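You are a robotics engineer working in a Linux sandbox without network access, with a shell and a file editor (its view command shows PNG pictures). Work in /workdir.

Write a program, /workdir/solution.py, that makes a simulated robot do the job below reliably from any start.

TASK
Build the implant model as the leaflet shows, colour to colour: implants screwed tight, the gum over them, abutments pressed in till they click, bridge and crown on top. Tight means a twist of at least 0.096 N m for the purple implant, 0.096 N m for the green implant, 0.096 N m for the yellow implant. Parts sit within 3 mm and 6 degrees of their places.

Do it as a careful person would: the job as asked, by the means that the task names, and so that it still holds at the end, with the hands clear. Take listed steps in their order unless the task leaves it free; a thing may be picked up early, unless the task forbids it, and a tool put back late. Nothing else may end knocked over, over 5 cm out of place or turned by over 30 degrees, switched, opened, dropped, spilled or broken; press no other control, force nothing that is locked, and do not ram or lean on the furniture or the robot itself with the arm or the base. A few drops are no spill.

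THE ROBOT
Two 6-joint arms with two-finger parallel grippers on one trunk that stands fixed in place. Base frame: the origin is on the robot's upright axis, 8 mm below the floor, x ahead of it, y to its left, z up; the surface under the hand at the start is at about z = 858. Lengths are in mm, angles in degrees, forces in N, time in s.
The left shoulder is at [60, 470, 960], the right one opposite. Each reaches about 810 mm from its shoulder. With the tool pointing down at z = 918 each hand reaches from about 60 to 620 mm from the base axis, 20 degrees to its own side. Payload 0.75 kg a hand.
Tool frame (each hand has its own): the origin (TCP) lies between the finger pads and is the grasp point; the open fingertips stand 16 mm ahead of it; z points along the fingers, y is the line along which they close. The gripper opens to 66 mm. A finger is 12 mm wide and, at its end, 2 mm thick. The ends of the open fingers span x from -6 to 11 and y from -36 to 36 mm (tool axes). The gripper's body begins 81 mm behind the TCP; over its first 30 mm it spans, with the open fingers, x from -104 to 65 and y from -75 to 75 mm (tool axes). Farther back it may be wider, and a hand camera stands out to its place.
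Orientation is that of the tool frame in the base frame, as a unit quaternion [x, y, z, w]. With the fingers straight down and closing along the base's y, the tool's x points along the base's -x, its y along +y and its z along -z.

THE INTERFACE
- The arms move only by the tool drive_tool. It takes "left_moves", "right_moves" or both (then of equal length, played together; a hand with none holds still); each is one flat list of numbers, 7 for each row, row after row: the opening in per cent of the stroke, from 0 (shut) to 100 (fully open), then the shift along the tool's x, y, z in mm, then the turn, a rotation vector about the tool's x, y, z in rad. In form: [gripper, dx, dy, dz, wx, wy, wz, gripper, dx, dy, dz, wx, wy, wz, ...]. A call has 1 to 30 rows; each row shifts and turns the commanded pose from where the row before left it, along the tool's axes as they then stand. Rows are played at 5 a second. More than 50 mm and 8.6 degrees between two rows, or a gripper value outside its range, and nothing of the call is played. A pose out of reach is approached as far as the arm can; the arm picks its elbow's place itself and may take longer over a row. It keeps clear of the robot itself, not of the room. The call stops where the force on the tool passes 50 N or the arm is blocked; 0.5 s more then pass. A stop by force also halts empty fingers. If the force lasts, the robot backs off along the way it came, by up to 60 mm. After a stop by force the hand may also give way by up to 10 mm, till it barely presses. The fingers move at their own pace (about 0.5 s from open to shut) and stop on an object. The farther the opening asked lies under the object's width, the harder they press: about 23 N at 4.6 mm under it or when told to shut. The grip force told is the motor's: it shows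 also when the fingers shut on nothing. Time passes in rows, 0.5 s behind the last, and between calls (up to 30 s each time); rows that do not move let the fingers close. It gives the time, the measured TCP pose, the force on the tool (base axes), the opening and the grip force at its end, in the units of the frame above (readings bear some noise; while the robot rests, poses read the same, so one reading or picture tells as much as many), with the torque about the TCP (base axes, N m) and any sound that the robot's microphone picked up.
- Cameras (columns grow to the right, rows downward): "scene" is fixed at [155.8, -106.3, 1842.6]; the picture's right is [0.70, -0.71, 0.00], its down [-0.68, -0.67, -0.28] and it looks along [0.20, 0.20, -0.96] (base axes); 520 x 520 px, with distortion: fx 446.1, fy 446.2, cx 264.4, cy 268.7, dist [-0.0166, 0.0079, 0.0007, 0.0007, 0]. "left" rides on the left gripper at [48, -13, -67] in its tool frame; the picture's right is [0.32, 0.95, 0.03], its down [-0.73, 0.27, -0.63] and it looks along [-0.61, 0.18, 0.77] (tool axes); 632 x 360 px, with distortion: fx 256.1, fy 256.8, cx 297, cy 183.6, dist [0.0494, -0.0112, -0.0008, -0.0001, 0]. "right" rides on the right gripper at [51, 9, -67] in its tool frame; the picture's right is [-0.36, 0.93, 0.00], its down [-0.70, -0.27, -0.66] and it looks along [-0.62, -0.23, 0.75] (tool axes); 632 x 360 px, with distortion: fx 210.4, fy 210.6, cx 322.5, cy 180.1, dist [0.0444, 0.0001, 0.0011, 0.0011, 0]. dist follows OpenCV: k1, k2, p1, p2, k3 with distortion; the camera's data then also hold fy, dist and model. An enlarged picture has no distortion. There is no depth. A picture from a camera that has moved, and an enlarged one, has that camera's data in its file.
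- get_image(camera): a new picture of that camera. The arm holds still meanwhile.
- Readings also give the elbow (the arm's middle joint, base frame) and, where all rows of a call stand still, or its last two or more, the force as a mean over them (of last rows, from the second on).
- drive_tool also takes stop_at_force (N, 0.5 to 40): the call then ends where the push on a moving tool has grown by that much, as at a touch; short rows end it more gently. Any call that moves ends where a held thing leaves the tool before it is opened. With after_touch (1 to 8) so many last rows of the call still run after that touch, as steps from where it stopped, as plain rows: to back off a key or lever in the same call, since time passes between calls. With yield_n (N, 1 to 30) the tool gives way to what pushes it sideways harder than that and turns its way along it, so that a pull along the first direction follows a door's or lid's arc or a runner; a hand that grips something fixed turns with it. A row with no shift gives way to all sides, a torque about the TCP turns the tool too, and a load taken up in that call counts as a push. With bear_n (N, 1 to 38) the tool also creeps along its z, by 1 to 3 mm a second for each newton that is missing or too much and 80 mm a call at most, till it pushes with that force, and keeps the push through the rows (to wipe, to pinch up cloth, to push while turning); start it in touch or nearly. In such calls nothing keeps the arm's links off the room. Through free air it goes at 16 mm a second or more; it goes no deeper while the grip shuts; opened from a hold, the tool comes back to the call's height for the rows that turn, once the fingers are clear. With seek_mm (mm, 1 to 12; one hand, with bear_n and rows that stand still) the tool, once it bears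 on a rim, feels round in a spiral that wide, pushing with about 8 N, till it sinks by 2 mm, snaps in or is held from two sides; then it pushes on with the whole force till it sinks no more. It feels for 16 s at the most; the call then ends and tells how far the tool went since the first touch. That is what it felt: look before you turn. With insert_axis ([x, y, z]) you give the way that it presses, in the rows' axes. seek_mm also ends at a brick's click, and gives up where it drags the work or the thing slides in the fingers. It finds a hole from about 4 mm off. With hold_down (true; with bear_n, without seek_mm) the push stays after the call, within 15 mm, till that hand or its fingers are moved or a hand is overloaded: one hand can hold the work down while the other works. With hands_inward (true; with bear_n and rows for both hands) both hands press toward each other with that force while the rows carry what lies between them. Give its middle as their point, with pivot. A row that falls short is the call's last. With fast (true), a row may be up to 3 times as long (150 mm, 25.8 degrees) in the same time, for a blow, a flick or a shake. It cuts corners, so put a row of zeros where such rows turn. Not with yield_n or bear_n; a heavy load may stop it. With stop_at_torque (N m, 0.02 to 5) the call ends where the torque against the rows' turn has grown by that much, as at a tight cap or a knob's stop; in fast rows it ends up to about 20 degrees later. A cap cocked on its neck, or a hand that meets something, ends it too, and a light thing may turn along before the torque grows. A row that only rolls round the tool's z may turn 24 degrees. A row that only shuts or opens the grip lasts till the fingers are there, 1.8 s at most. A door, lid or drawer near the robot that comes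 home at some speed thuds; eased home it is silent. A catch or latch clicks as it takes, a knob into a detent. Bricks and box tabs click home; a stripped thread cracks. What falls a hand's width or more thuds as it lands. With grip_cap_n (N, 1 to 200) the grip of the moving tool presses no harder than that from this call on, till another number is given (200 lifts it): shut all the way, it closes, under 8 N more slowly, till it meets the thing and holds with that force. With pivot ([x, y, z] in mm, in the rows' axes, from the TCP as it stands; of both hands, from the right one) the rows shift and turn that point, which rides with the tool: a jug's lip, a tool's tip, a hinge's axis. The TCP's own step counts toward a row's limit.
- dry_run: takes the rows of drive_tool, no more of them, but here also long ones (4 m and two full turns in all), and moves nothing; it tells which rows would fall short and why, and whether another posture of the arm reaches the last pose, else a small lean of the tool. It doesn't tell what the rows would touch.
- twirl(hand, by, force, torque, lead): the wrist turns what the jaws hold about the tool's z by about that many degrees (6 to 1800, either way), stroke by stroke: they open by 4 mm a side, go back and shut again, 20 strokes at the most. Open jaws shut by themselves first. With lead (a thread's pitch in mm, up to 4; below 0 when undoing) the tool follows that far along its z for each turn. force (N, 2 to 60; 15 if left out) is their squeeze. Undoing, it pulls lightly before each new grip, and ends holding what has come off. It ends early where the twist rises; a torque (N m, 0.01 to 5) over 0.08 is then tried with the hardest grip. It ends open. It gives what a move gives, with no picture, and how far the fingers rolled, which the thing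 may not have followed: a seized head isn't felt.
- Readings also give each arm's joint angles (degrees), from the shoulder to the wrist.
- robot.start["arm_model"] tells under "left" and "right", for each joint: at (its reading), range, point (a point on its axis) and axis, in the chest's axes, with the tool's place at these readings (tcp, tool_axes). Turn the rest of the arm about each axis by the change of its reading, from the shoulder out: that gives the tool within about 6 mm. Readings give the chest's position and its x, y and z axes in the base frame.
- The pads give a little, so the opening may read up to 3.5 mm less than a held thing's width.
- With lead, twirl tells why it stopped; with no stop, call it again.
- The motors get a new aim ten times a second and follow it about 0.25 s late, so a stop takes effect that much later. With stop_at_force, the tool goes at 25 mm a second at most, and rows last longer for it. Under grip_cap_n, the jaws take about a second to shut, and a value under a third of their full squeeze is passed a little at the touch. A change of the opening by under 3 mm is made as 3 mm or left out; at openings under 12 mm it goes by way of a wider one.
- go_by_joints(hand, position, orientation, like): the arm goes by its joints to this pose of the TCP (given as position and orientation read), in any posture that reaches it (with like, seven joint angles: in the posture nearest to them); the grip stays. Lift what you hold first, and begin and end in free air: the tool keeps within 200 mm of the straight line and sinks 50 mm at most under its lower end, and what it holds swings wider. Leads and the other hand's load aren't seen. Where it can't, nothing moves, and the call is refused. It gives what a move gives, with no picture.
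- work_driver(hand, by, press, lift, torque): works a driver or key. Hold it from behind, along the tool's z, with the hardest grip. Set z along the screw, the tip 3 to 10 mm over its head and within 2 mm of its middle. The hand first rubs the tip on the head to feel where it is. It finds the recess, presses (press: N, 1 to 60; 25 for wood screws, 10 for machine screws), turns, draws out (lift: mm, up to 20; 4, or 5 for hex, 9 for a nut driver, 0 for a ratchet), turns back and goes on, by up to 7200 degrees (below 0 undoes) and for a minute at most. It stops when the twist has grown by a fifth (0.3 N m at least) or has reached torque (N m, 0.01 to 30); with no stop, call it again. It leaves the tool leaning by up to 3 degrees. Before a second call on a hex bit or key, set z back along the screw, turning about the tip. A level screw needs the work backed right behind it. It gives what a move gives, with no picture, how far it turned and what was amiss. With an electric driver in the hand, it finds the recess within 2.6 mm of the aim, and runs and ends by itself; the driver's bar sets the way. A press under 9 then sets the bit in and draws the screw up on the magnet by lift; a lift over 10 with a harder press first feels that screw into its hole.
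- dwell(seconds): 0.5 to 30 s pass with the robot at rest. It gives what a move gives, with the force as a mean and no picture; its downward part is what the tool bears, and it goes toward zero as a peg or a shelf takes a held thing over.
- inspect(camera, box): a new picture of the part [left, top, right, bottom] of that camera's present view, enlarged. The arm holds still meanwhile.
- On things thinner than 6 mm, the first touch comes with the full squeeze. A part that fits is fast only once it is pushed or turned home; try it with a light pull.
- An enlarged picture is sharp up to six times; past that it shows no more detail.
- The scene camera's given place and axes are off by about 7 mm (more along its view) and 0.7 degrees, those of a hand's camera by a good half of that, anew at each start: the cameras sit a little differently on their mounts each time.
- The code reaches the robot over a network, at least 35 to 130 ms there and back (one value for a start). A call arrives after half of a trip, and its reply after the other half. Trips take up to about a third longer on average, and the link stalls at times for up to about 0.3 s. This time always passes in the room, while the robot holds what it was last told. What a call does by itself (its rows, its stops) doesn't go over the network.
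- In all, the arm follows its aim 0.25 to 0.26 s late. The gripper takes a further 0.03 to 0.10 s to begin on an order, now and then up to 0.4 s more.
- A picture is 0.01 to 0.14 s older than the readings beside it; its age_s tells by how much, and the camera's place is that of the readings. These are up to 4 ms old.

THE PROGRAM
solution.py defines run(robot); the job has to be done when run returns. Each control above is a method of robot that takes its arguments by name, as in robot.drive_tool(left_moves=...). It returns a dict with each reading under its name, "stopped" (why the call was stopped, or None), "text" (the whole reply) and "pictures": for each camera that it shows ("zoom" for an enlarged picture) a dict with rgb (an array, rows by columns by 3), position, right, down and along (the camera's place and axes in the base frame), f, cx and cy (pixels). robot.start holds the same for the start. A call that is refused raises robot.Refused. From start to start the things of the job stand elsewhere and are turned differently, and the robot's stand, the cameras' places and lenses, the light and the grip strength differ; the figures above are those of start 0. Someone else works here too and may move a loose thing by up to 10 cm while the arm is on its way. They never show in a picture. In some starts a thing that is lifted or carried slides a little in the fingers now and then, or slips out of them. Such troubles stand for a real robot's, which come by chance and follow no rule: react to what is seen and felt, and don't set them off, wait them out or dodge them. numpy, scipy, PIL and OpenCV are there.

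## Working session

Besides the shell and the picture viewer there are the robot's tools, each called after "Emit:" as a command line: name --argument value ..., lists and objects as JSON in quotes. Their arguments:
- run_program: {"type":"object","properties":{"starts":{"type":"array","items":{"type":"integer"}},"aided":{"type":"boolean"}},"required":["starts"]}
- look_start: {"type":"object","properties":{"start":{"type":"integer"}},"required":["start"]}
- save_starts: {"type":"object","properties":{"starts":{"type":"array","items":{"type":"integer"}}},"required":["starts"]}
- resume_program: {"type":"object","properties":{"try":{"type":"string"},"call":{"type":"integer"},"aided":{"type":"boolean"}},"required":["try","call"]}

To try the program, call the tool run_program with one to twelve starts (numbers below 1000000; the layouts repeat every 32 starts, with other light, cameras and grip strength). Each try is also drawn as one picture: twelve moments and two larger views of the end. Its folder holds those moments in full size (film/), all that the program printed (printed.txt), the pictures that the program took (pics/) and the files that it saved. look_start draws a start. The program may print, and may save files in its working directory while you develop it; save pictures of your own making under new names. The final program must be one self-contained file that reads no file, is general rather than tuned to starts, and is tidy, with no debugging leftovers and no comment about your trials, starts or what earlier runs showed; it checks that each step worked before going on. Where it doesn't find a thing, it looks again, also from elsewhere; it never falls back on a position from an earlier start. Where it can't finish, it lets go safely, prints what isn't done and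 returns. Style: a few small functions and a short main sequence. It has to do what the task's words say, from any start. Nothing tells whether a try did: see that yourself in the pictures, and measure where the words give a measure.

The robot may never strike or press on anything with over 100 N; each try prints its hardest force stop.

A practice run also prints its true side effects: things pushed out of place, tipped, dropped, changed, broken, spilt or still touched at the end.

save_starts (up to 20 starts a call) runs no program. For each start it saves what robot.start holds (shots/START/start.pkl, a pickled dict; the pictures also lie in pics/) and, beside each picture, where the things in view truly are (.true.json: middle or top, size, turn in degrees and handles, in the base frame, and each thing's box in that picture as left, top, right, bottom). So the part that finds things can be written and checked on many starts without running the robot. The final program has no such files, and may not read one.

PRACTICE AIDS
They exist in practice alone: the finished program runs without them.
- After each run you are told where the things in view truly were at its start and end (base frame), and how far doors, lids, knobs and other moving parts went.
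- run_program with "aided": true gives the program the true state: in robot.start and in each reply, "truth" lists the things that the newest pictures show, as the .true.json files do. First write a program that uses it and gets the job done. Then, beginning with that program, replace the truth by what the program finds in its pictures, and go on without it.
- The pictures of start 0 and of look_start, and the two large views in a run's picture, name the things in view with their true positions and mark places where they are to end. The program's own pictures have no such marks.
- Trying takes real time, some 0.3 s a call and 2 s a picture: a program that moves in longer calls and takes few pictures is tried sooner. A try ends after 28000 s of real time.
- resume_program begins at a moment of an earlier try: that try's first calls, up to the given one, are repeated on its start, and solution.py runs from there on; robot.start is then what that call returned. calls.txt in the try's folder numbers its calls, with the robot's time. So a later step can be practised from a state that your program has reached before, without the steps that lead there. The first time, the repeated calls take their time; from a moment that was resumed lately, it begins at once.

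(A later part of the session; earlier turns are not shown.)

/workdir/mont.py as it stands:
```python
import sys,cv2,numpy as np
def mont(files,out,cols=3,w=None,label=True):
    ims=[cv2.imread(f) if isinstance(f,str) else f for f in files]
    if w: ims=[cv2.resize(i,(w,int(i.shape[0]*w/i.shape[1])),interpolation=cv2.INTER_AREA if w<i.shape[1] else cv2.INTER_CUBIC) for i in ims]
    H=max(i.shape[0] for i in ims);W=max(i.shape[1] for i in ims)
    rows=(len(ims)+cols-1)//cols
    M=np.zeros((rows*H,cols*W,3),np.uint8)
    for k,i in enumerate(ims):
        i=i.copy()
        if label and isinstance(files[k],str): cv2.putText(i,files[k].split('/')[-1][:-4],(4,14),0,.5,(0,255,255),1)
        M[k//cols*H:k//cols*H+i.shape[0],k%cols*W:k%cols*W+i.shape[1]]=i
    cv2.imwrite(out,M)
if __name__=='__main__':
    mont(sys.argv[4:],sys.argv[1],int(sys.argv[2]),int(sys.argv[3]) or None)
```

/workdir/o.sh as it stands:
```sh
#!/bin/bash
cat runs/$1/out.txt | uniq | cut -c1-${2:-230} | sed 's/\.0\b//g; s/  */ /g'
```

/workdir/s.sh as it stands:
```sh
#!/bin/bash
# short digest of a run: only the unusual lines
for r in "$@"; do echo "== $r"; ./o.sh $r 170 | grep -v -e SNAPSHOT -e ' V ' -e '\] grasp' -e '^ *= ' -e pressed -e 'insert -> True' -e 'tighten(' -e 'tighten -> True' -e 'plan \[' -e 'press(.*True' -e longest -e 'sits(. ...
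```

Emit:
run_program --starts '[1,3,5,7,8,11,12,14,15,16,17,18]' --aided true

```text
start 1: the program ran to its end; ended at 1285 s after 776 calls; force stops 0; side effects: none; picture: runs/028_start1/film.png
truly, at the start (base frame, mm): gum mask middle [354.0, -387.0, 865.0], turned -18.0 degrees; single crown middle [406.0, 127.0, 874.0], turned -45.0 degrees; dental bridge middle [409.0, 293.0, 874.0], turned 14.0 degrees; purple implant middle [270.0, 131.0, 868.0], turned -137.0 degrees; green implant middle [328.0, 121.0, 868.0], turned 149.0 degrees; yellow implant middle [462.0, 166.0, 867.0], turned -92.0 degrees; green abutment middle [381.0, -357.0, 867.0], turned -141.0 degrees; yellow abutment middle [471.0, -69.0, 867.0], turned 42.0 degrees; purple abutment middle [298.0, -370.0, 877.0], turned 166.0 degrees; abutment stand middle [382.0, -305.0, 867.0], turned -93.0 degrees; jawbone model middle [353.0, -148.0, 885.0], turned -92.0 degrees; end lamp lower arm middle [626.0, -268.0, 1135.0], turned to 0.0 degrees (shut -30.0, open 30.0); end lamp swivel middle [594.0, -289.0, 903.0], turned to 0.0 degrees (shut -70.0, open 70.0); teaching lamp lower arm middle [671.0, 526.0, 1119.0], turned to 0.0 degrees (shut -30.0, open 30.0); teaching lamp swivel middle [618.0, 504.0, 903.0], turned to -0.0 degrees (shut -70.0, open 70.0); implant stand middle [372.0, 24.0, 875.0], turned -89.0 degrees
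truly, at the end (base frame, mm): gum mask middle [347.0, -147.0, 920.0], turned -89.0 degrees; single crown middle [347.0, -86.0, 945.0], turned 92.0 degrees; dental bridge middle [347.0, -167.0, 945.0], turned -90.0 degrees; green implant middle [348.0, -208.0, 905.0], turned 120.0 degrees; jawbone model middle [347.0, -147.0, 885.0], turned -90.0 degrees; implant stand middle [372.0, 24.0, 875.0], turned -89.0 degrees; abutment stand middle [382.0, -305.0, 867.0], turned -93.0 degrees
truly, parts that move: end lamp lower arm turns from -30 (shut) to 30 (open) degrees: 0 at the start, 0 to 0 on the way, 0 at the end; end lamp swivel turns from -70 (shut) to 70 (open) degrees: 0 at the start, 0 to 0 on the way, 0 at the end; teaching lamp lower arm turns from -30 (shut) to 30 (open) degrees: 0 at the start, 0 to 0 on the way, 0 at the end; teaching lamp swivel turns from -70 (shut) to 70 (open) degrees: -0 at the start, -0 to -0 on the way, -0 at the end; syringe screw plunger turns from 0 (shut) to 360 (open) degrees: -0 at the start, -0 to -0 on the way, -0 at the end; syringe screw plunger turns from 0 (shut) to 360 (open) degrees: -0 at the start, -0 to -0 on the way, -0 at the end; syringe screw plunger turns from 0 (shut) to 360 (open) degrees: -0 at the start, -0 to -0 on the way, -0 at the end; syringe screw plunger turns from 0 (shut) to 360 (open) degrees: 0 at the start, 0 to 0 on the way, 0 at the end
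VERDICT OK 0

start 3: the program ran to its end; ended at 567 s after 383 calls; force stops 0; side effects: none; picture: runs/028_start3/film.png
truly, at the start (base frame, mm): 
truly, at the end (base frame, mm):

start 5: the program ran to its end; ended at 3648 s after 2477 calls; force stops 0; side effects: none; picture: runs/028_start5/film.png
truly, at the start (base frame, mm): gum mask middle [509.0, -274.0, 860.0], turned 13.0 degrees; single crown middle [460.0, 287.0, 869.0], turned 103.0 degrees; dental bridge middle [398.0, 211.0, 869.0], turned -5.0 degrees; purple implant middle [399.0, 80.0, 863.0], turned 44.0 degrees; green implant middle [355.0, 283.0, 863.0], turned 129.0 degrees; yellow implant middle [457.0, 358.0, 863.0], turned 45.0 degrees; green abutment middle [392.0, -288.0, 862.0], turned 110.0 degrees; yellow abutment middle [480.0, -218.0, 866.0], turned -50.0 degrees; purple abutment middle [606.0, -76.0, 862.0], turned 124.0 degrees; implant stand middle [406.0, 129.0, 870.0], turned -75.0 degrees; jawbone model middle [451.0, -35.0, 880.0], turned -80.0 degrees; abutment stand middle [496.0, -177.0, 863.0], turned -73.0 degrees; implant model leaflet middle [662.0, 147.0, 978.0], turned -88.0 degrees; end lamp lower arm middle [741.0, -99.0, 1131.0], turned to 0.0 degrees (shut -30.0, open 30.0)
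truly, at the end (base frame, mm): gum mask middle [449.0, 28.0, 914.0], turned -140.0 degrees; single crown middle [426.0, 103.0, 868.0], turned -4.0 degrees; dental bridge middle [347.0, 74.0, 869.0], turned 15.0 degrees; purple implant middle [464.0, 40.0, 899.0], turned 56.0 degrees; green implant middle [404.0, -10.0, 899.0], turned 102.0 degrees; yellow implant middle [494.0, 65.0, 899.0], turned 104.0 degrees; green abutment middle [404.0, -10.0, 925.0], turned -85.0 degrees; yellow abutment middle [494.0, 65.0, 925.0], turned 163.0 degrees; purple abutment middle [464.0, 40.0, 925.0], turned 83.0 degrees; implant stand middle [402.0, 159.0, 870.0], turned -74.0 degrees; jawbone model middle [449.0, 28.0, 880.0], turned -140.0 degrees
truly, parts that move: end lamp lower arm turns from -30 (shut) to 30 (open) degrees: 0 at the start, 0 to 0 on the way, 0 at the end; end lamp swivel turns from -70 (shut) to 70 (open) degrees: 0 at the start, 0 to 0 on the way, 0 at the end; teaching lamp swivel turns from -70 (shut) to 70 (open) degrees: -0 at the start, -0 to -0 on the way, -0 at the end; syringe screw plunger turns from 0 (shut) to 360 (open) degrees: -0 at the start, -0 to -0 on the way, -0 at the end; syringe screw plunger turns from 0 (shut) to 360 (open) degrees: -0 at the start, -0 to -0 on the way, -0 at the end
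VERDICT 2 0

start 7: the program ran to its end; ended at 1405 s after 901 calls; force stops 0; side effects: none; picture: runs/028_start7/film.png
truly, at the start (base frame, mm): gum mask middle [405.0, -295.0, 859.0], turned -2.0 degrees; single crown middle [432.0, 319.0, 868.0], turned 17.0 degrees; dental bridge middle [492.0, 195.0, 868.0], turned 1.0 degrees; purple implant middle [332.0, 35.0, 862.0], turned -147.0 degrees; green implant middle [530.0, 286.0, 863.0], turned -61.0 degrees; yellow implant middle [523.0, -60.0, 862.0], turned 147.0 degrees; green abutment middle [469.0, -243.0, 861.0], turned -172.0 degrees; yellow abutment middle [482.0, 19.0, 861.0], turned 127.0 degrees; purple abutment middle [548.0, -277.0, 861.0], turned -137.0 degrees; jawbone model middle [413.0, -46.0, 879.0], turned -93.0 degrees; implant stand middle [445.0, 124.0, 875.0], turned -168.0 degrees; abutment stand middle [406.0, -190.0, 862.0], turned -91.0 degrees; implant model leaflet middle [676.0, 72.0, 982.0], turned -95.0 degrees; end lamp lower arm middle [681.0, -174.0, 1130.0], turned to 0.0 degrees (shut -30.0, open 30.0); end lamp swivel middle [649.0, -194.0, 898.0], turned to 0.0 degrees (shut -70.0, open 70.0)
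truly, at the end (base frame, mm): gum mask middle [411.0, -44.0, 913.0], turned -92.0 degrees; single crown middle [413.0, 14.0, 938.0], turned -93.0 degrees; dental bridge middle [410.0, -65.0, 938.0], turned -92.0 degrees; purple implant middle [412.0, -25.0, 899.0], turned -52.0 degrees; green implant middle [409.0, -104.0, 899.0], turned -84.0 degrees; green abutment middle [409.0, -104.0, 925.0], turned -143.0 degrees; yellow abutment middle [413.0, 14.0, 925.0], turned 99.0 degrees; abutment stand middle [406.0, -190.0, 862.0], turned -91.0 degrees; jawbone model middle [411.0, -45.0, 879.0], turned -92.0 degrees; implant stand middle [445.0, 124.0, 875.0], turned -168.0 degrees
truly, parts that move: end lamp lower arm turns from -30 (shut) to 30 (open) degrees: 0 at the start, 0 to 0 on the way, 0 at the end; end lamp swivel turns from -70 (shut) to 70 (open) degrees: 0 at the start, 0 to 0 on the way, 0 at the end; syringe screw plunger turns from 0 (shut) to 360 (open) degrees: 0 at the start, 0 to 0 on the way, 0 at the end; teaching lamp swivel turns from -70 (shut) to 70 (open) degrees: -0 at the start, -0 to -0 on the way, -0 at the end; syringe screw plunger turns from 0 (shut) to 360 (open) degrees: 0 at the start, 0 to 0 on the way, 0 at the end; syringe screw plunger turns from 0 (shut) to 360 (open) degrees: 0 at the start, 0 to 0 on the way, 0 at the end
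VERDICT OK 0

start 8: the program ran to its end; ended at 1756 s after 1134 calls; force stops 0; side effects: none; picture: runs/028_start8/film.png
truly, at the start (base frame, mm): gum mask middle [597.0, -315.0, 849.0], turned -170.0 degrees; single crown middle [467.0, 213.0, 858.0], turned -25.0 degrees; dental bridge middle [561.0, 291.0, 858.0], turned -71.0 degrees; purple implant middle [406.0, 238.0, 852.0], turned 157.0 degrees; green implant middle [404.0, -19.0, 852.0], turned 168.0 degrees; yellow implant middle [425.0, -80.0, 852.0], turned 9.0 degrees; green abutment middle [633.0, -241.0, 851.0], turned -130.0 degrees; yellow abutment middle [628.0, -59.0, 851.0], turned 46.0 degrees; purple abutment middle [464.0, -211.0, 851.0], turned -5.0 degrees; implant stand middle [486.0, 84.0, 859.0], turned -87.0 degrees; jawbone model middle [498.0, -85.0, 870.0], turned -84.0 degrees; abutment stand middle [534.0, -248.0, 851.0], turned -82.0 degrees
truly, at the end (base frame, mm): gum mask middle [493.0, -83.0, 906.0], turned -84.0 degrees; single crown middle [486.0, -20.0, 932.0], turned -84.0 degrees; dental bridge middle [495.0, -104.0, 932.0], turned -84.0 degrees; purple implant middle [491.0, -63.0, 890.0], turned 153.0 degrees; green implant middle [500.0, -146.0, 890.0], turned 107.0 degrees; yellow implant middle [486.0, -21.0, 890.0], turned -15.0 degrees; yellow abutment middle [486.0, -21.0, 919.0], turned 109.0 degrees; purple abutment middle [491.0, -63.0, 919.0], turned 180.0 degrees
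truly, parts that move: end lamp swivel turns from -70 (shut) to 70 (open) degrees: 0 at the start, 0 to 0 on the way, 0 at the end; end lamp lower arm turns from -30 (shut) to 30 (open) degrees: 0 at the start, 0 to 0 on the way, 0 at the end; teaching lamp swivel turns from -70 (shut) to 70 (open) degrees: -0 at the start, -0 to -0 on the way, -0 at the end; syringe screw plunger turns from 0 (shut) to 360 (open) degrees: 0 at the start, 0 to 0 on the way, 0 at the end; syringe screw plunger turns from 0 (shut) to 360 (open) degrees: 0 at the start, 0 to 0 on the way, 0 at the end
VERDICT OK 0

start 11: the program ran to its end; ended at 1612 s after 1059 calls; force stops 4, the hardest at 50 N; side effects: im stand a was pushed out of place; picture: runs/028_start11/film.png
truly, at the start (base frame, mm): gum mask middle [485.0, -407.0, 859.0], turned 156.0 degrees; single crown middle [521.0, -121.0, 867.0], turned -72.0 degrees; dental bridge middle [470.0, 304.0, 867.0], turned 17.0 degrees; purple implant middle [445.0, 109.0, 861.0], turned -52.0 degrees; green implant middle [330.0, -131.0, 862.0], turned 113.0 degrees; yellow implant middle [479.0, 185.0, 861.0], turned -96.0 degrees; green abutment middle [383.0, -369.0, 865.0], turned -20.0 degrees; yellow abutment middle [532.0, -308.0, 860.0], turned 150.0 degrees; purple abutment middle [531.0, -208.0, 861.0], turned 101.0 degrees; abutment stand middle [434.0, -298.0, 874.0], turned -41.0 degrees; jawbone model middle [427.0, -126.0, 878.0], turned -96.0 degrees; end lamp lower arm middle [690.0, -267.0, 1129.0], turned to 0.0 degrees (shut -30.0, open 30.0); implant stand middle [458.0, 29.0, 874.0], turned -157.0 degrees
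truly, at the end (base frame, mm): gum mask middle [426.0, -128.0, 911.0], turned -97.0 degrees; single crown middle [433.0, -70.0, 936.0], turned -98.0 degrees; dental bridge middle [424.0, -147.0, 936.0], turned 83.0 degrees; purple implant middle [429.0, -108.0, 897.0], turned -162.0 degrees; yellow implant middle [434.0, -69.0, 897.0], turned -86.0 degrees; jawbone model middle [426.0, -127.0, 878.0], turned -97.0 degrees; abutment stand middle [434.0, -298.0, 874.0], turned -41.0 degrees
truly, parts that move: end lamp lower arm turns from -30 (shut) to 30 (open) degrees: 0 at the start, 0 to 0 on the way, 0 at the end; end lamp swivel turns from -70 (shut) to 70 (open) degrees: 0 at the start, 0 to 0 on the way, 0 at the end; syringe screw plunger turns from 0 (shut) to 360 (open) degrees: 0 at the start, 0 to 0 on the way, 0 at the end; teaching lamp swivel turns from -70 (shut) to 70 (open) degrees: -0 at the start, -0 to -0 on the way, -0 at the end; end lamp upper arm turns from -35 (shut) to 35 (open) degrees: 0 at the start, 0 to 0 on the way, 0 at the end; syringe screw plunger turns from 0 (shut) to 360 (open) degrees: 0 at the start, 0 to 0 on the way, 0 at the end; syringe screw plunger turns from 0 (shut) to 360 (open) degrees: -0 at the start, -0 to -0 on the way, -0 at the end
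VERDICT OK 0

start 12: the program ran to its end; ended at 1612 s after 1036 calls; force stops 0; side effects: none; picture: runs/028_start12/film.png
truly, at the start (base frame, mm): gum mask middle [434.0, -254.0, 852.0], turned -12.0 degrees; single crown middle [390.0, 350.0, 861.0], turned -116.0 degrees; dental bridge middle [470.0, 235.0, 861.0], turned 176.0 degrees; purple implant middle [364.0, 277.0, 855.0], turned 85.0 degrees; green implant middle [511.0, 347.0, 856.0], turned -69.0 degrees; yellow implant middle [355.0, 136.0, 855.0], turned -150.0 degrees; green abutment middle [561.0, -237.0, 854.0], turned -69.0 degrees; yellow abutment middle [534.0, -214.0, 855.0], turned -144.0 degrees; purple abutment middle [523.0, -52.0, 854.0], turned -93.0 degrees; jawbone model middle [424.0, -15.0, 873.0], turned -93.0 degrees; implant stand middle [454.0, 164.0, 862.0], turned -97.0 degrees; abutment stand middle [434.0, -175.0, 855.0], turned -90.0 degrees
truly, at the end (base frame, mm): gum mask middle [425.0, -9.0, 908.0], turned -94.0 degrees; single crown middle [429.0, 52.0, 933.0], turned 86.0 degrees; dental bridge middle [423.0, -29.0, 933.0], turned -94.0 degrees; green implant middle [420.0, -70.0, 893.0], turned -171.0 degrees; yellow implant middle [429.0, 52.0, 893.0], turned -152.0 degrees; abutment stand middle [434.0, -175.0, 855.0], turned -90.0 degrees; implant stand middle [454.0, 164.0, 862.0], turned -97.0 degrees; jawbone model middle [424.0, -9.0, 873.0], turned -94.0 degrees
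truly, parts that move: end lamp swivel turns from -70 (shut) to 70 (open) degrees: 0 at the start, 0 to 0 on the way, 0 at the end; end lamp lower arm turns from -30 (shut) to 30 (open) degrees: 0 at the start, 0 to 0 on the way, 0 at the end; syringe screw plunger turns from 0 (shut) to 360 (open) degrees: 0 at the start, 0 to 0 on the way, 0 at the end; syringe screw plunger turns from 0 (shut) to 360 (open) degrees: 0 at the start, 0 to 0 on the way, 0 at the end; teaching lamp swivel turns from -70 (shut) to 70 (open) degrees: -0 at the start, -0 to -0 on the way, -0 at the end; syringe screw plunger turns from 0 (shut) to 360 (open) degrees: 0 at the start, 0 to 0 on the way, 0 at the end
VERDICT OK 0

start 14: the program ran to its end; ended at 1247 s after 769 calls; force stops 0; side effects: none; picture: runs/028_start14/film.png
truly, at the start (base frame, mm): gum mask middle [435.0, -194.0, 866.0], turned 3.0 degrees; single crown middle [359.0, 297.0, 875.0], turned -161.0 degrees; dental bridge middle [480.0, 312.0, 875.0], turned 16.0 degrees; purple implant middle [363.0, 411.0, 869.0], turned -144.0 degrees; green implant middle [541.0, 34.0, 869.0], turned -166.0 degrees; yellow implant middle [514.0, 141.0, 869.0], turned 143.0 degrees; green abutment middle [502.0, -148.0, 868.0], turned 2.0 degrees; yellow abutment middle [387.0, -163.0, 874.0], turned -122.0 degrees; purple abutment middle [551.0, -18.0, 868.0], turned 67.0 degrees; jawbone model middle [419.0, 64.0, 886.0], turned -84.0 degrees; abutment stand middle [432.0, -100.0, 868.0], turned -93.0 degrees; implant stand middle [416.0, 225.0, 882.0], turned 22.0 degrees; end lamp lower arm middle [705.0, -19.0, 1136.0], turned to 0.0 degrees (shut -30.0, open 30.0); end lamp swivel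 middle [677.0, -43.0, 904.0], turned to 0.0 degrees (shut -70.0, open 70.0); implant model leaflet middle [685.0, 209.0, 984.0], turned -90.0 degrees
truly, at the end (base frame, mm): gum mask middle [417.0, 72.0, 920.0], turned -95.0 degrees; single crown middle [422.0, 131.0, 945.0], turned 85.0 degrees; dental bridge middle [415.0, 52.0, 945.0], turned 85.0 degrees; purple implant middle [419.0, 91.0, 905.0], turned 143.0 degrees; green implant middle [412.0, 12.0, 905.0], turned -100.0 degrees; yellow implant middle [422.0, 131.0, 905.0], turned -169.0 degrees; yellow abutment middle [422.0, 131.0, 932.0], turned -174.0 degrees; purple abutment middle [419.0, 91.0, 932.0], turned 2.0 degrees; implant stand middle [416.0, 225.0, 882.0], turned 22.0 degrees; jawbone model middle [417.0, 71.0, 886.0], turned -95.0 degrees; abutment stand middle [432.0, -100.0, 868.0], turned -93.0 degrees
truly, parts that move: end lamp lower arm turns from -30 (shut) to 30 (open) degrees: 0 at the start, 0 to 0 on the way, 0 at the end; end lamp swivel turns from -70 (shut) to 70 (open) degrees: 0 at the start, 0 to 0 on the way, 0 at the end
VERDICT OK 0

start 15: the program ran to its end; ended at 1315 s after 842 calls; force stops 0; side effects: none; picture: runs/028_start15/film.png
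truly, at the start (base frame, mm): gum mask middle [335.0, -337.0, 854.0], turned 0.0 degrees; single crown middle [337.0, 179.0, 863.0], turned 162.0 degrees; dental bridge middle [462.0, 152.0, 863.0], turned 4.0 degrees; purple implant middle [505.0, 330.0, 857.0], turned 56.0 degrees; green implant middle [346.0, 278.0, 858.0], turned -56.0 degrees; yellow implant middle [494.0, -14.0, 857.0], turned -134.0 degrees; green abutment middle [444.0, -295.0, 856.0], turned -15.0 degrees; yellow abutment middle [497.0, -102.0, 856.0], turned 141.0 degrees; purple abutment middle [500.0, -189.0, 856.0], turned -177.0 degrees; implant stand middle [418.0, 83.0, 864.0], turned -105.0 degrees; jawbone model middle [391.0, -67.0, 874.0], turned -100.0 degrees; abutment stand middle [389.0, -237.0, 857.0], turned -86.0 degrees; end lamp lower arm middle [650.0, -210.0, 1125.0], turned to 0.0 degrees (shut -30.0, open 30.0); implant model leaflet middle [645.0, 53.0, 976.0], turned -94.0 degrees; end lamp swivel middle [617.0, -229.0, 893.0], turned to 0.0 degrees (shut -70.0, open 70.0)
truly, at the end (base frame, mm): gum mask middle [382.0, -71.0, 907.0], turned -113.0 degrees; single crown middle [405.0, -16.0, 932.0], turned 67.0 degrees; dental bridge middle [375.0, -88.0, 932.0], turned -113.0 degrees; green implant middle [360.0, -124.0, 893.0], turned 35.0 degrees; yellow implant middle [406.0, -16.0, 893.0], turned 61.0 degrees; jawbone model middle [383.0, -70.0, 874.0], turned -113.0 degrees; abutment stand middle [389.0, -237.0, 857.0], turned -86.0 degrees; implant stand middle [418.0, 83.0, 864.0], turned -105.0 degrees
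truly, parts that move: end lamp lower arm turns from -30 (shut) to 30 (open) degrees: 0 at the start, 0 to 0 on the way, 0 at the end; end lamp swivel turns from -70 (shut) to 70 (open) degrees: 0 at the start, 0 to 0 on the way, 0 at the end; teaching lamp swivel turns from -70 (shut) to 70 (open) degrees: -0 at the start, -0 to -0 on the way, -0 at the end; syringe screw plunger turns from 0 (shut) to 360 (open) degrees: 0 at the start, 0 to 0 on the way, 0 at the end; syringe screw plunger turns from 0 (shut) to 360 (open) degrees: -0 at the start, -0 to -0 on the way, -0 at the end; syringe screw plunger turns from 0 (shut) to 360 (open) degrees: 0 at the start, 0 to 0 on the way, 0 at the end
VERDICT OK 0

start 16: the program ran to its end; ended at 773 s after 486 calls; force stops 0; side effects: none; picture: runs/028_start16/film.png
truly, at the start (base frame, mm): gum mask middle [459.0, -318.0, 853.0], turned -16.0 degrees; single crown middle [465.0, 366.0, 861.0], turned -122.0 degrees; dental bridge middle [347.0, 178.0, 861.0], turned -10.0 degrees; purple implant middle [415.0, 107.0, 872.0], turned 17.0 degrees; green implant middle [487.0, 234.0, 856.0], turned 150.0 degrees; yellow implant middle [389.0, 274.0, 855.0], turned 4.0 degrees; green abutment middle [449.0, -169.0, 855.0], turned 93.0 degrees; yellow abutment middle [501.0, -251.0, 860.0], turned 21.0 degrees; purple abutment middle [437.0, -145.0, 855.0], turned 160.0 degrees; abutment stand middle [369.0, -227.0, 855.0], turned -93.0 degrees; jawbone model middle [369.0, -63.0, 873.0], turned -97.0 degrees; implant stand middle [416.0, 107.0, 863.0], turned -90.0 degrees; end lamp lower arm middle [632.0, -186.0, 1123.0], turned to 0.0 degrees (shut -30.0, open 30.0); end lamp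 swivel middle [600.0, -206.0, 891.0], turned to 0.0 degrees (shut -70.0, open 70.0); implant model leaflet middle [622.0, 32.0, 969.0], turned -93.0 degrees
truly, at the end (base frame, mm): gum mask middle [459.0, -318.0, 853.0], turned -16.0 degrees; single crown middle [465.0, 366.0, 861.0], turned -122.0 degrees; dental bridge middle [347.0, 178.0, 861.0], turned -10.0 degrees; purple implant middle [429.0, 80.0, 872.0], turned 12.0 degrees; green implant middle [487.0, 234.0, 856.0], turned 150.0 degrees; yellow implant middle [382.0, 3.0, 892.0], turned -155.0 degrees; green abutment middle [449.0, -169.0, 855.0], turned 93.0 degrees; yellow abutment middle [501.0, -251.0, 860.0], turned 21.0 degrees; purple abutment middle [437.0, -145.0, 855.0], turned 160.0 degrees; abutment stand middle [369.0, -227.0, 855.0], turned -93.0 degrees; jawbone model middle [372.0, -56.0, 873.0], turned -99.0 degrees; implant stand middle [430.0, 81.0, 863.0], turned -92.0 degrees
truly, parts that move: end lamp lower arm turns from -30 (shut) to 30 (open) degrees: 0 at the start, 0 to 0 on the way, 0 at the end; end lamp swivel turns from -70 (shut) to 70 (open) degrees: 0 at the start, 0 to 0 on the way, 0 at the end; syringe screw plunger turns from 0 (shut) to 360 (open) degrees: -0 at the start, -0 to -0 on the way, -0 at the end
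VERDICT 8 0

start 17: the program ran to its end; ended at 8 s after 21 calls; force stops 0; side effects: none; picture: runs/028_start17/film.png
truly, at the start (base frame, mm): gum mask middle [357.0, -385.0, 852.0], turned 10.0 degrees; single crown middle [489.0, 216.0, 861.0], turned 146.0 degrees; dental bridge middle [405.0, 106.0, 861.0], turned 2.0 degrees; purple implant middle [532.0, 153.0, 855.0], turned 63.0 degrees; green implant middle [514.0, -66.0, 855.0], turned -83.0 degrees; yellow implant middle [520.0, 83.0, 855.0], turned -175.0 degrees; green abutment middle [302.0, -348.0, 854.0], turned -128.0 degrees; yellow abutment middle [278.0, -167.0, 854.0], turned -110.0 degrees; purple abutment middle [467.0, -372.0, 854.0], turned -147.0 degrees; abutment stand middle [382.0, -293.0, 854.0], turned -98.0 degrees; end lamp lower arm middle [650.0, -281.0, 1123.0], turned to 0.0 degrees (shut -30.0, open 30.0); teaching lamp lower arm middle [788.0, 502.0, 1107.0], turned to 0.0 degrees (shut -30.0, open 30.0); end lamp swivel middle [617.0, -298.0, 891.0], turned to 0.0 degrees (shut -70.0, open 70.0); teaching lamp swivel middle [732.0, 487.0, 891.0], turned to -0.0 degrees (shut -70.0, open 70.0); jawbone model middle [397.0, -135.0, 872.0], turned -104.0 degrees
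truly, at the end (base frame, mm): gum mask middle [357.0, -385.0, 852.0], turned 10.0 degrees; single crown middle [489.0, 216.0, 861.0], turned 146.0 degrees; dental bridge middle [405.0, 106.0, 861.0], turned 2.0 degrees; purple implant middle [532.0, 153.0, 855.0], turned 63.0 degrees; green implant middle [514.0, -66.0, 855.0], turned -83.0 degrees; yellow implant middle [520.0, 83.0, 855.0], turned -175.0 degrees; green abutment middle [302.0, -348.0, 854.0], turned -128.0 degrees; yellow abutment middle [278.0, -167.0, 854.0], turned -110.0 degrees; purple abutment middle [467.0, -372.0, 854.0], turned -147.0 degrees; jawbone model middle [397.0, -135.0, 872.0], turned -104.0 degrees; abutment stand middle [382.0, -293.0, 854.0], turned -98.0 degrees; implant stand middle [423.0, 26.0, 867.0], turned 2.0 degrees
truly, parts that move: end lamp lower arm turns from -30 (shut) to 30 (open) degrees: 0 at the start, 0 to 0 on the way, 0 at the end; teaching lamp lower arm turns from -30 (shut) to 30 (open) degrees: 0 at the start, 0 to 0 on the way, 0 at the end; end lamp swivel turns from -70 (shut) to 70 (open) degrees: 0 at the start, 0 to 0 on the way, 0 at the end; teaching lamp swivel turns from -70 (shut) to 70 (open) degrees: -0 at the start, -0 to -0 on the way, -0 at the end
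VERDICT 9 0

start 18: the program ran to its end; ended at 1280 s after 761 calls; force stops 0; side effects: none; picture: runs/028_start18/film.png
truly, at the start (base frame, mm): gum mask middle [511.0, -378.0, 851.0], turned 7.0 degrees; single crown middle [483.0, 157.0, 860.0], turned -146.0 degrees; dental bridge middle [376.0, 171.0, 860.0], turned -28.0 degrees; purple implant middle [350.0, -85.0, 854.0], turned -137.0 degrees; green implant middle [516.0, 268.0, 855.0], turned 74.0 degrees; yellow implant middle [335.0, 262.0, 854.0], turned 126.0 degrees; green abutment middle [521.0, -342.0, 853.0], turned 92.0 degrees; yellow abutment middle [549.0, -40.0, 854.0], turned 31.0 degrees; purple abutment middle [600.0, -303.0, 853.0], turned -86.0 degrees; abutment stand middle [481.0, -299.0, 854.0], turned -85.0 degrees; implant stand middle [432.0, 31.0, 861.0], turned -76.0 degrees; jawbone model middle [438.0, -140.0, 871.0], turned -84.0 degrees; end lamp lower arm middle [724.0, -220.0, 1122.0], turned to 0.0 degrees (shut -30.0, open 30.0); end lamp swivel middle [696.0, -245.0, 890.0], turned to 0.0 degrees (shut -70.0, open 70.0); implant model leaflet middle [681.0, 23.0, 975.0], turned -85.0 degrees
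truly, at the end (base frame, mm): gum mask middle [435.0, -140.0, 905.0], turned -84.0 degrees; single crown middle [429.0, -80.0, 930.0], turned 97.0 degrees; dental bridge middle [437.0, -159.0, 930.0], turned -84.0 degrees; purple implant middle [433.0, -120.0, 891.0], turned -49.0 degrees; green implant middle [441.0, -198.0, 891.0], turned -166.0 degrees; yellow implant middle [429.0, -80.0, 891.0], turned 169.0 degrees; yellow abutment middle [429.0, -80.0, 917.0], turned -57.0 degrees; jawbone model middle [435.0, -139.0, 871.0], turned -84.0 degrees; implant stand middle [432.0, 31.0, 861.0], turned -76.0 degrees
truly, parts that move: end lamp lower arm turns from -30 (shut) to 30 (open) degrees: 0 at the start, 0 to 0 on the way, 0 at the end; end lamp swivel turns from -70 (shut) to 70 (open) degrees: 0 at the start, 0 to 0 on the way, 0 at the end; teaching lamp swivel turns from -70 (shut) to 70 (open) degrees: -0 at the start, -0 to -0 on the way, -0 at the end; syringe screw plunger turns from 0 (shut) to 360 (open) degrees: -0 at the start, -0 to -0 on the way, -0 at the end; syringe screw plunger turns from 0 (shut) to 360 (open) degrees: -0 at the start, -0 to -0 on the way, -0 at the end; syringe screw plunger turns from 0 (shut) to 360 (open) degrees: -0 at the start, -0 to -0 on the way, -0 at the end; end lamp upper arm turns from -35 (shut) to 35 (open) degrees: 0 at the start, 0 to 0 on the way, 0 at the end
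VERDICT OK 0
```

```bash
cd /workdir; cp -r src tmp/src_028; ./s.sh 028_start3 028_start17 | head -40; tail -5 runs/028_start3/out.txt; tail -3 runs/028_start3/calls.txt; cat runs/028_start3/printed.txt | tail; ls runs/028_start3
```

```text
== 028_start3
@88yi  [92 98s] plan_aside(tall stand yellow implant) -> (<-0 left [383. 139. 891.] t1 o59 w45> <-0 left [383. 175. 891.] t1 o53 w45>)
 [94 118s] plan_aside(tall stand yellow implant) -> (<2 left [384. 141. 891.] t0 o59 w45> <-0 left [384. 176. 891.] t0 o53 w45>)
 [112 141s] plan_aside(tall stand yellow implant) -> (<-0 left [383. 176. 891.] t1 o59 w45> <2 left [383. 141. 891.] t1 o53 w45>)
 [114 149s] plan_aside(tall stand yellow implant) -> (<2 left [384. 176. 891.] t0 o59 w45> <-0 left [384. 140. 891.] t0 o53 w45>)
 [132 172s] plan_aside(tall stand yellow implant) -> (<-0 left [384. 141. 891.] t0 o59 w45> <2 left [384. 176. 891.] t0 o53 w45>)
 [134 180s] plan_aside(tall stand yellow implant) -> (<2 left [384. 140. 891.] t0 o59 w45> <-0 left [384. 176. 891.] t0 o53 w45>)
 [151 200s] plan_aside(tall stand yellow implant) -> (<-0 left [384. 177. 891.] t1 o59 w45> <2 left [384. 141. 891.] t1 o53 w45>)
 [153 209s] plan_aside(tall stand yellow implant) -> (<2 left [384. 176. 891.] t1 o59 w45> <-0 left [384. 141. 891.] t1 o53 w45>)
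 [168 229s] plan_aside(tall stand yellow implant) -> (<-0 left [384. 141. 891.] t0 o59 w45> <-0 left [367. 172. 891.] t0 o53 w45>)
 [170 237s] plan_aside(tall stand yellow implant) -> (<2 left [385. 140. 891.] t0 o59 w45> <-0 left [384. 176. 891.] t0 o53 w45>)
 [187 257s] plan_aside(tall stand yellow implant) -> (<-0.1 left [384. 177. 891.] t1 o59 w45> <1.9 left [384. 141. 891.] t1 o53 w45>)
 [189 266s] plan_aside(tall stand yellow implant) -> (<1.9 left [384. 177. 891.] t1 o59 w45> <-0.1 left [384. 141. 891.] t1 o53 w45>)
 [205 287s] plan_aside(tall stand yellow implant) -> (<-0 left [384. 142. 891.] t0 o59 w45> <2 left [384. 168. 891.] t0 o53 w45>)
 [207 294s] plan_aside(tall stand yellow implant) -> (<2 left [384. 142. 891.] t0 o59 w45> <-0 left [367. 173. 891.] t0 o53 w45>)
 [223 314s] plan_aside(tall stand yellow implant) -> (<-0 left [366. 174. 891.] t0 o59 w45> <2 left [384. 143. 891.] t0 o53 w45>)
 [225 321s] plan_aside(tall stand yellow implant) -> (<2 left [366. 173. 891.] t0 o59 w45> <-0 left [366. 138. 891.] t0 o53 w45>)
 [241 342s] plan_aside(tall stand yellow implant) -> (<-0 left [366. 138. 891.] t0 o59 w45> <-0 left [383. 169. 891.] t0 o53 w45>)
 [243 349s] plan_aside(tall stand yellow implant) -> (<2 left [366. 138. 891.] t0 o59 w45> <-0 left [383. 169. 891.] t0 o53 w45>)
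 [260 373s] plan_aside(tall stand yellow implant) -> (<-0 left [383. 170. 891.] t0 o59 w45> <-0 left [383. 134. 891.] t0 o53 w45>)
 [262 382s] plan_aside(tall stand yellow implant) -> (<2 left [383. 169. 891.] t0 o59 w45> <-0 left [384. 134. 891.] t0 o53 w45>)
 [277 401s] plan_aside(tall stand yellow implant) -> (<-0 left [383. 133. 891.] t0 o59 w45> <2 left [383. 169. 891.] t0 o53 w45>)
 [279 408s] plan_aside(tall stand yellow implant) -> (<2 left [384. 133. 891.] t0 o59 w45> <-0 left [383. 168. 891.] t0 o53 w45>)
 [295 428s] plan_aside(tall stand yellow implant) -> (<-0.1 left [384. 169. 891.] t1 o59 w45> <1.9 left [384. 133. 891.] t1 o53 w45>)
 [297 435s] plan_aside(tall stand yellow implant) -> (<1.9 left [384. 168. 891.] t1 o59 w45> <-0.1 left [384. 133. 891.] t1 o53 w45>)
 [313 455s] plan_aside(tall stand yellow implant) -> (<-0.1 left [383. 133. 891.] t1 o59 w45> <1.9 left [383. 168. 891.] t1 o53 w45>)
 [315 463s] plan_aside(tall stand yellow implant) -> (<1.9 left [383. 132. 891.] t1 o59 w45> <-0.1 left [383. 168. 891.] t1 o53 w45>)
 [331 483s] plan_aside(tall stand yellow implant) -> (<-0.1 left [382. 168. 891.] t1 o59 w45> <1.9 left [382. 132. 891.] t1 o53 w45>)
 [333 491s] plan_aside(tall stand yellow implant) -> (<1.9 left [383. 167. 891.] t1 o59 w45> <-0.1 left [383. 131. 891.] t1 o53 w45>)
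 [348 510s] plan_aside(tall stand yellow implant) -> (<-0 left [381. 131. 891.] t0 o59 w45> <2 left [381. 167. 891.] t0 o53 w45>)
 [350 518s] plan_aside(tall stand yellow implant) -> (<2 left [381. 131. 891.] t0 o59 w45> <-0 left [381. 166. 891.] t0 o53 w45>)
 [366 538s] plan_aside(tall stand yellow implant) -> (<-0 left [381. 167. 891.] t0 o59 w45> <2 left [381. 131. 891.] t0 o53 w45>)
 [368 546s] plan_aside(tall stand yellow implant) -> (<2 left [381. 166. 891.] t0 o59 w45> <-0 left [381. 131. 891.] t0 o53 w45>)
 mount RAISED Trouble('the yellow implant would not go on its place')
Stopped: the yellow implant would not go on its place. Not done: yellow implant, purple implant, green implant, gum, yellow abutment, purple abutment, green abutment, bri
real 726.1879272460938
== 028_start17
[7 5s] search(jaw scene ()) -> False
[12 5s] search(jaw scene ()) -> False
[18 5s] search(jaw scene ()) -> False
 [374 555s] set_down(<-0.0 left [381. 131. 891.] t0 o53 w45>)
   [375] grasp [ 2.6  0.  35.1] t180.0/-58 h179.8 44.5
  mount RAISED Trouble('the yellow implant would not go on its place')
Stopped: the yellow implant would not go on its place. Not done: yellow implant, purple implant, green implant, gum, yellow abutment, purple abutment, green abutment, bridge, crown.
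real 726.1879272460938
381 566.6 s inspect
382 566.8 s inspect
383 567.0 s inspect
calls.txt
film
film.png
fits
moves.txt
out.txt
pics
printed.txt
solution.py
state_112.pkl
state_132.pkl
state_151.pkl
state_168.pkl
state_187.pkl
state_205.pkl
state_223.pkl
state_241.pkl
state_260.pkl
state_277.pkl
state_295.pkl
state_313.pkl
state_331.pkl
state_348.pkl
state_366.pkl
state_92.pkl
```

```bash
cd /workdir; ./o.sh 028_start3 200 | sed -n '1,24p' | grep -e implant -e stand -e plan -e scale -e jaw; ./o.sh 028_start16 200 | sed -n '/mount(purple implant/,$p' | head -5;  cat dev/off.py; python mont.py tmp/m.png 3 520 $(ls runs/028_start3/fits/*yellow_impl*.jpg | head -1) $(ls runs/028_start16/fits/*purple_impl*.jpg | head -1) $(ls runs/028_start17/fits/*.jpg | head -2) runs/028_start17/pics/*3_*.png
```

```text
scale 0.9332722794819266
 = jaw [393.5 -9.3 855.8] t0/0 h-82.8
 = tall stand [386.3 139.8 856.5] t0.5/-135 h-167.2
 = low stand [ 436.1 -169.6 856.3] t0.3/-139 h-153.5
 = yellow implant [336.2 130.1 860.4] t1.7/-124 h-101.2
 = purple implant [438.5 300.2 862.5] t81.1/-111 h-115.9
 = green implant [502.1 226.3 863.5] t83/-160 h-144.2
[88 98s] mount(yellow implant)
 = yellow implant [336.3 130.1 860.4] t1.9/-123 h-100.7
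 [92] plan [336.3 130.1 860.4] t1.9/-123 h-100.7 (None None) stage 2.9s
 [92 98s] plan_aside(tall stand yellow implant) -> (<-0 left [383. 139. 891.] t1 o59 w45> <-0 left [383. 175. 891.] t1 o53 w45>)
 [94 118s] plan_aside(tall stand yellow implant) -> (<2 left [384. 141. 891.] t0 o59 w45> <-0 left [384. 176. 891.] t0 o53 w45>)
[197 300s] mount(purple implant)
 = purple implant [410.6 104.8 852.1] t0.4/34 h117.5 | err [ 0.2 -0.2 -0.5] true [415, 107, 872] 0 17
SNAPSHOT 202
 [202] plan [410.6 104.8 852.1] t0.4/34 h117.5 (None None) stage 2.1s
 [202 305s] plan_aside(tall stand purple implant) -> (<-2 left [448. 104. 883.] t0 o59 w45> <-2 left [448. 69. 883.] t0 o53 w45>)
"offline: restore a snapshot.  usage: from off import *; b=load('024_start7',79)"
import glob,re
src=open('/workdir/dev/core.py').read()+open('/workdir/dev/hooks.py').read()
exec(src,globals())
Thing.fit=_fit
class Fake: T={}
def load(run,n=None):
    fs=sorted(glob.glob('/workdir/runs/%s/state_*.pkl'%run),key=lambda f:int(re.findall(r'(\d+)\.pkl',f)[0]))
    f=fs[-1] if n is None else [f for f in fs if int(re.findall(r'(\d+)\.pkl',f)[0])<=n][-1] if n>0 else fs[0]
    grasps.cache_clear()
    return restore(Fake(),f)
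def topview(b,extra=(),name='/workdir/tmp/top.png',k=1.0):
    im=np.full((int(560*k),int(1200*k),3),255,np.uint8)
    P=lambda p:np.int32(np.c_[(650-p[:,1])*k,(780-p[:,0])*k])
    C=dict(yellow=(0,200,230),purple=(200,0,160),green=(0,160,0),pink=(150,150,255),wood=(80,140,190),ivory=(190,190,190),dark=(40,40,40),bone=(170,210,220),paper=(230,230,230))
    cv2.polylines(im,[cv2.convexHull(P(b.top.corners))],True,(255,200,200))
    for t in b.things.values():
        if t.place is not None:
            for p in sorted(t.shape.pieces,key=lambda p:p.middle[2]):
                h=cv2.convexHull(P(apply(t.place,p.corners)))
                if p.colour in C: cv2.fillConvexPoly(im,h,C[p.colour])
                cv2.polylines(im,[h],True,(0,0,0))
    for p in P(np.reshape(extra,(-1,3))): cv2.circle(im,tuple(map(int,p)),2,(0,0,255),-1)
    cv2.imwrite(name,im)
```

View /workdir/tmp/m.png

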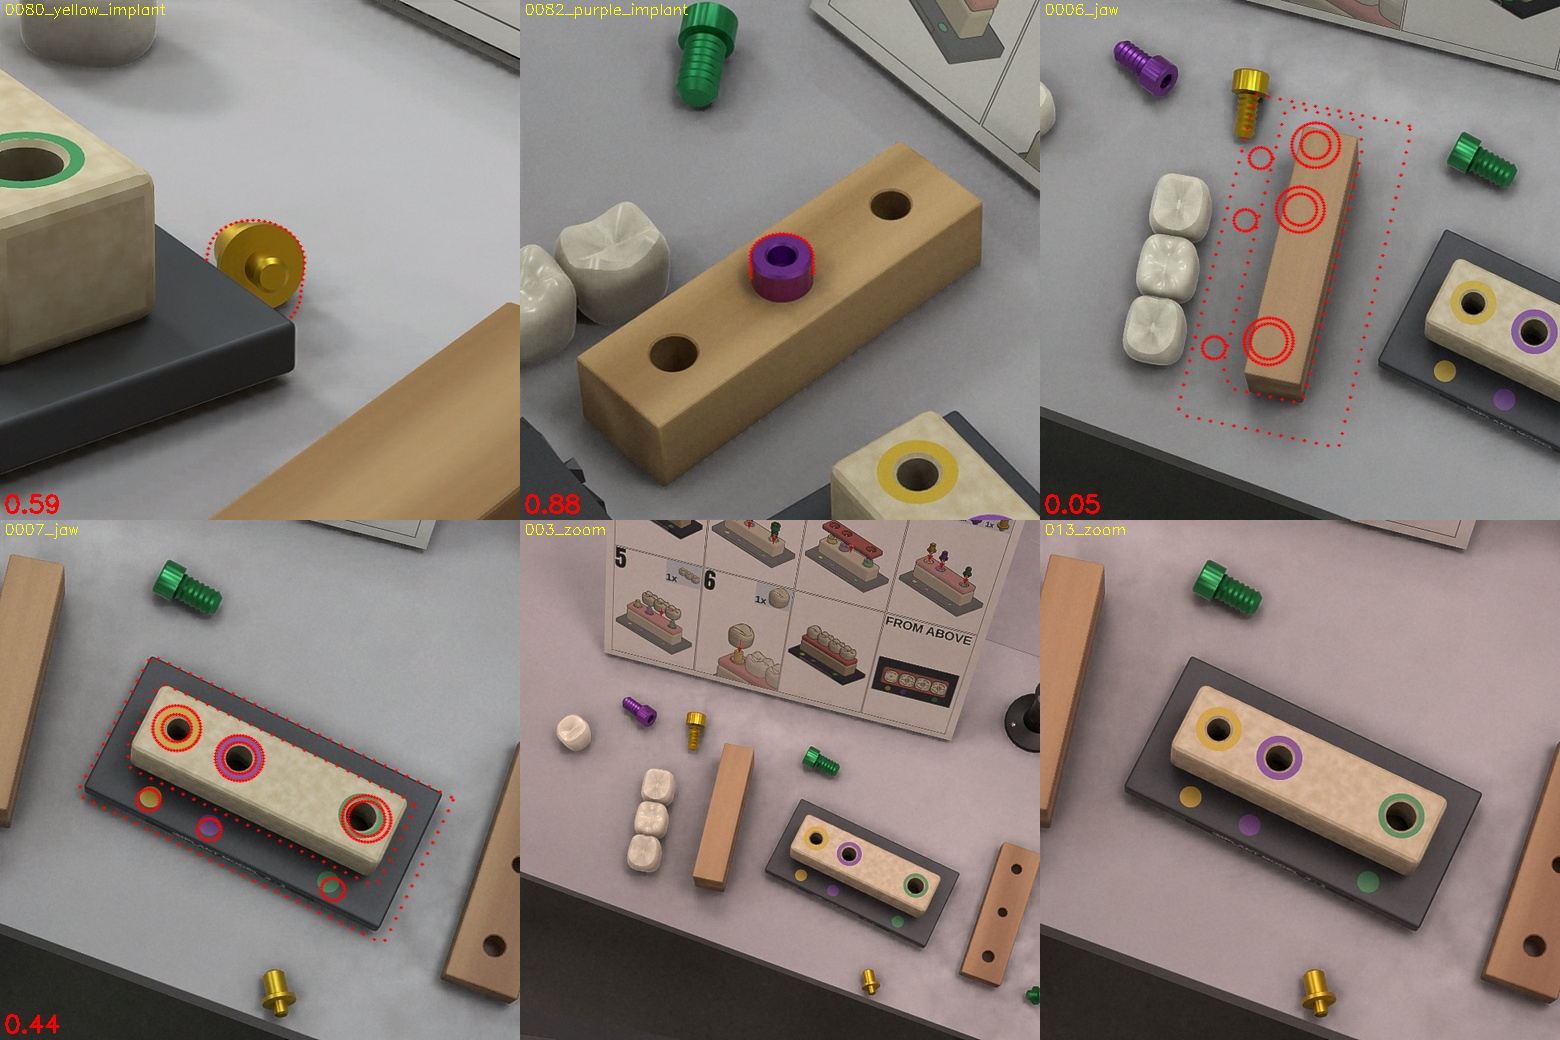

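```bash
cd /workdir; ./s.sh 028_start11 | cut -c1-200 | head -50; ./o.sh 028_start11 200 | grep -e 'tall stand' | head -3
```

```text
== 028_start11
@80yi  [97 125s] glimpse(left jaw) -> False
@211pi @361gi @485gum  [508 809s] press(right gum) -> False
 [520 823s] press(right gum) -> False
 [530 835s] press(right gum) -> False
 [548 856s] press(right gum) -> False
 [560 870s] press(right gum) -> False
 [577 890s] press(right gum) -> False
 [590 906s] press(right gum) -> False
 [606 924s] press(right gum) -> False
 [624 946s] press(right gum) -> False
 [637 961s] press(right gum) -> False
 insert -> False
 sits [1.2 0.5 0.3] t0.2/127 h0.6
@675ya @732pa @766ga @849bridge  [896] low score check_hold 0.52
 <897 drive_tool> heard: pop
 [899] low score check_hold 0.53
 sits [ 1.1 -0.6 14.3] t1.7/97 h180
 <932 drive_tool> stopped in row 2 (right hand): the force on the tool passed its limit at 50 N (the readings are from after the stop); the commanded pose is now the me
 <933 go_by_joints> stops so far: 1, the hardest at 50 N
 <934 drive_tool> stops so far: 1, the hardest at 50 N
 <935 drive_tool> stops so far: 1, the hardest at 50 N
 <936 drive_tool> stops so far: 1, the hardest at 50 N
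 <937 drive_tool> stops so far: 1, the hardest at 50 N
 <938 drive_tool> stops so far: 1, the hardest at 50 N
 <939 drive_tool> stops so far: 1, the hardest at 50 N
 <940 drive_tool> stops so far: 1, the hardest at 50 N
 <941 drive_tool> stops so far: 1, the hardest at 50 N
[941 1460s] press_on(bridge 48 -42) -> None
 <942 drive_tool> stops so far: 1, the hardest at 50 N
 <943 drive_tool> stops so far: 1, the hardest at 50 N
 <944 drive_tool> stops so far: 1, the hardest at 50 N
 <945 drive_tool> stops so far: 1, the hardest at 50 N
 <946 drive_tool> stops so far: 1, the hardest at 50 N
 <947 drive_tool> stops so far: 1, the hardest at 50 N
 <948 drive_tool> stops so far: 1, the hardest at 50 N
 <949 drive_tool> stops so far: 1, the hardest at 50 N
 <950 drive_tool> stops so far: 1, the hardest at 50 N
 <951 drive_tool> stops so far: 1, the hardest at 50 N
 <952 drive_tool> stops so far: 1, the hardest at 50 N
 <953 drive_tool> stops so far: 1, the hardest at 50 N
 <954 drive_tool> stops so far: 1, the hardest at 50 N
 <955 drive_tool> stopped in row 3 (right hand): the force on the tool passed its limit at 50 N (the readings are from after the stop); the commanded pose is now the me
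 <956 go_by_joints> stops so far: 2, the hardest at 50 N
 <957 drive_tool> stops so far: 2, the hardest at 50 N
 <958 drive_tool> stops so far: 2, the hardest at 50 N
 <959 drive_tool> stops so far: 2, the hardest at 50 N
 <960 drive_tool> stops so far: 2, the hardest at 50 N
 <961 drive_tool> stops so far: 2, the hardest at 50 N
 <962 drive_tool> stops so far: 2, the hardest at 50 N
 = tall stand [458.8 42.8 875.1] t90.5/-97 h-7.4 | err [-0. 0.2 0. ] true [458, 29, 874] 90 -157
```

```bash
cd /workdir; ./s.sh 028_start5 | cut -c1-200 | head -60
```

```text
== 028_start5
@82yi  [118 160s] descend(left [439.9 20.6 938.5] t165/22 h-157.8 24.00 1.50) -> False
@350pi  [356 524s] plan_aside(tall stand purple implant) -> (<-0 left [409. 125. 890.] t0 o59 w45> <-0 left [409. 150. 890.] t0 o53 w45>)
 [358 529s] plan_aside(tall stand purple implant) -> (<2 left [410. 127. 890.] t0 o59 w45> <-0 left [422. 148. 890.] t0 o53 w45>)
 [435 644s] descend(right [450.2 -3.2 937.7] t160/110 h-69.9 24.00 1.50) -> False
 [547 817s] descend(right [453.4 -3.1 930.6] t160/110 h-70.1 24.00 1.50) -> False
 <656 drive_tool> stopped in row 4 (right hand): the held thing left the tool; the commanded pose is now the measured one 
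 [674 995s] descend(right [456.1 3.5 925.7] t160/110 h-70 24.00 1.50) -> False
 tighten -> False
 <743 drive_tool> stopped in row 4 (left hand): the held thing left the tool; the commanded pose is now the measured one 
 tighten -> False
@1074gi  [1213 1808s] descend(right [398.3 -18.6 928.8] t180/-143 h33 24.00 1.50) -> False
@1250gum  [1294 1918s] glimpse(right jaw) -> False
 [1296 1920s] glimpse(right jaw) -> False
 sits [ 0.7 1.7 -0.4] t0.3/97 h0.3
@1320ya  [1372] low score check_hold 0.69
 [1381 2043s] press(right yellow abutment) -> False
@1400pa  [1449 2137s] press(right purple abutment) -> False
 [1453 2142s] glimpse(right jaw) -> False
 [1455 2145s] glimpse(right jaw) -> False
 [1478 2177s] press(right purple abutment) -> False
 [1482 2182s] glimpse(right jaw) -> False
 [1505 2213s] press(right purple abutment) -> False
 [1509 2218s] glimpse(right jaw) -> False
 [1532 2250s] press(right purple abutment) -> False
 [1536 2255s] glimpse(right jaw) -> False
 [1559 2286s] press(right purple abutment) -> False
 [1563 2291s] glimpse(right jaw) -> False
 [1586 2323s] press(right purple abutment) -> False
 [1590 2328s] glimpse(right jaw) -> False
 [1613 2359s] press(right purple abutment) -> False
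 [1617 2364s] glimpse(right jaw) -> False
 [1640 2396s] press(right purple abutment) -> False
 [1644 2401s] glimpse(right jaw) -> False
 [1667 2433s] press(right purple abutment) -> False
 [1671 2438s] glimpse(right jaw) -> False
 [1694 2470s] press(right purple abutment) -> False
 insert -> False
 [1750 2553s] press(right purple abutment) -> False
@1777ga  [1808 2632s] press(right green abutment) -> False
 [1824 2651s] press(right green abutment) -> False
 [1844 2675s] press(right green abutment) -> False
 [1866 2702s] press(right green abutment) -> False
 [1889 2729s] press(right green abutment) -> False
 [1902 2745s] press(right green abutment) -> False
 [1921 2767s] press(right green abutment) -> False
 [1940 2790s] press(right green abutment) -> False
 [1956 2810s] press(right green abutment) -> False
@1972bridge  [1977 2835s] plan_aside(tall stand bridge) -> (<-1.8 left [418. 151. 890.] t1 o59 w45> <-0.1 left [431. 130. 890.] t1 o53 w45>)
 [1979 2845s] plan_aside(tall stand bridge) -> (<-0.7 left [418. 153. 890.] t1 o52 w45> <-0.1 left [431. 132. 890.] t1 o53 w45>)
 [2044 2964s] glimpse(right jaw) -> False
 [2046 2966s] glimpse(right jaw) -> False
 [2063 2988s] press(right bridge) -> False
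 [2090] low score sits 0.17
 [2090 3020s] sits(right bridge) -> False
 sits [-0.9 -5.9 30. ] t2/-88 h0.2
 [2100 3040s] press_on(bridge 15) -> None
 [2104] low score sits 0.09
 [2104 3047s] sits(right bridge) -> False
 sits [-0.8 -6. 15.8] t2/-88 h0.2
```

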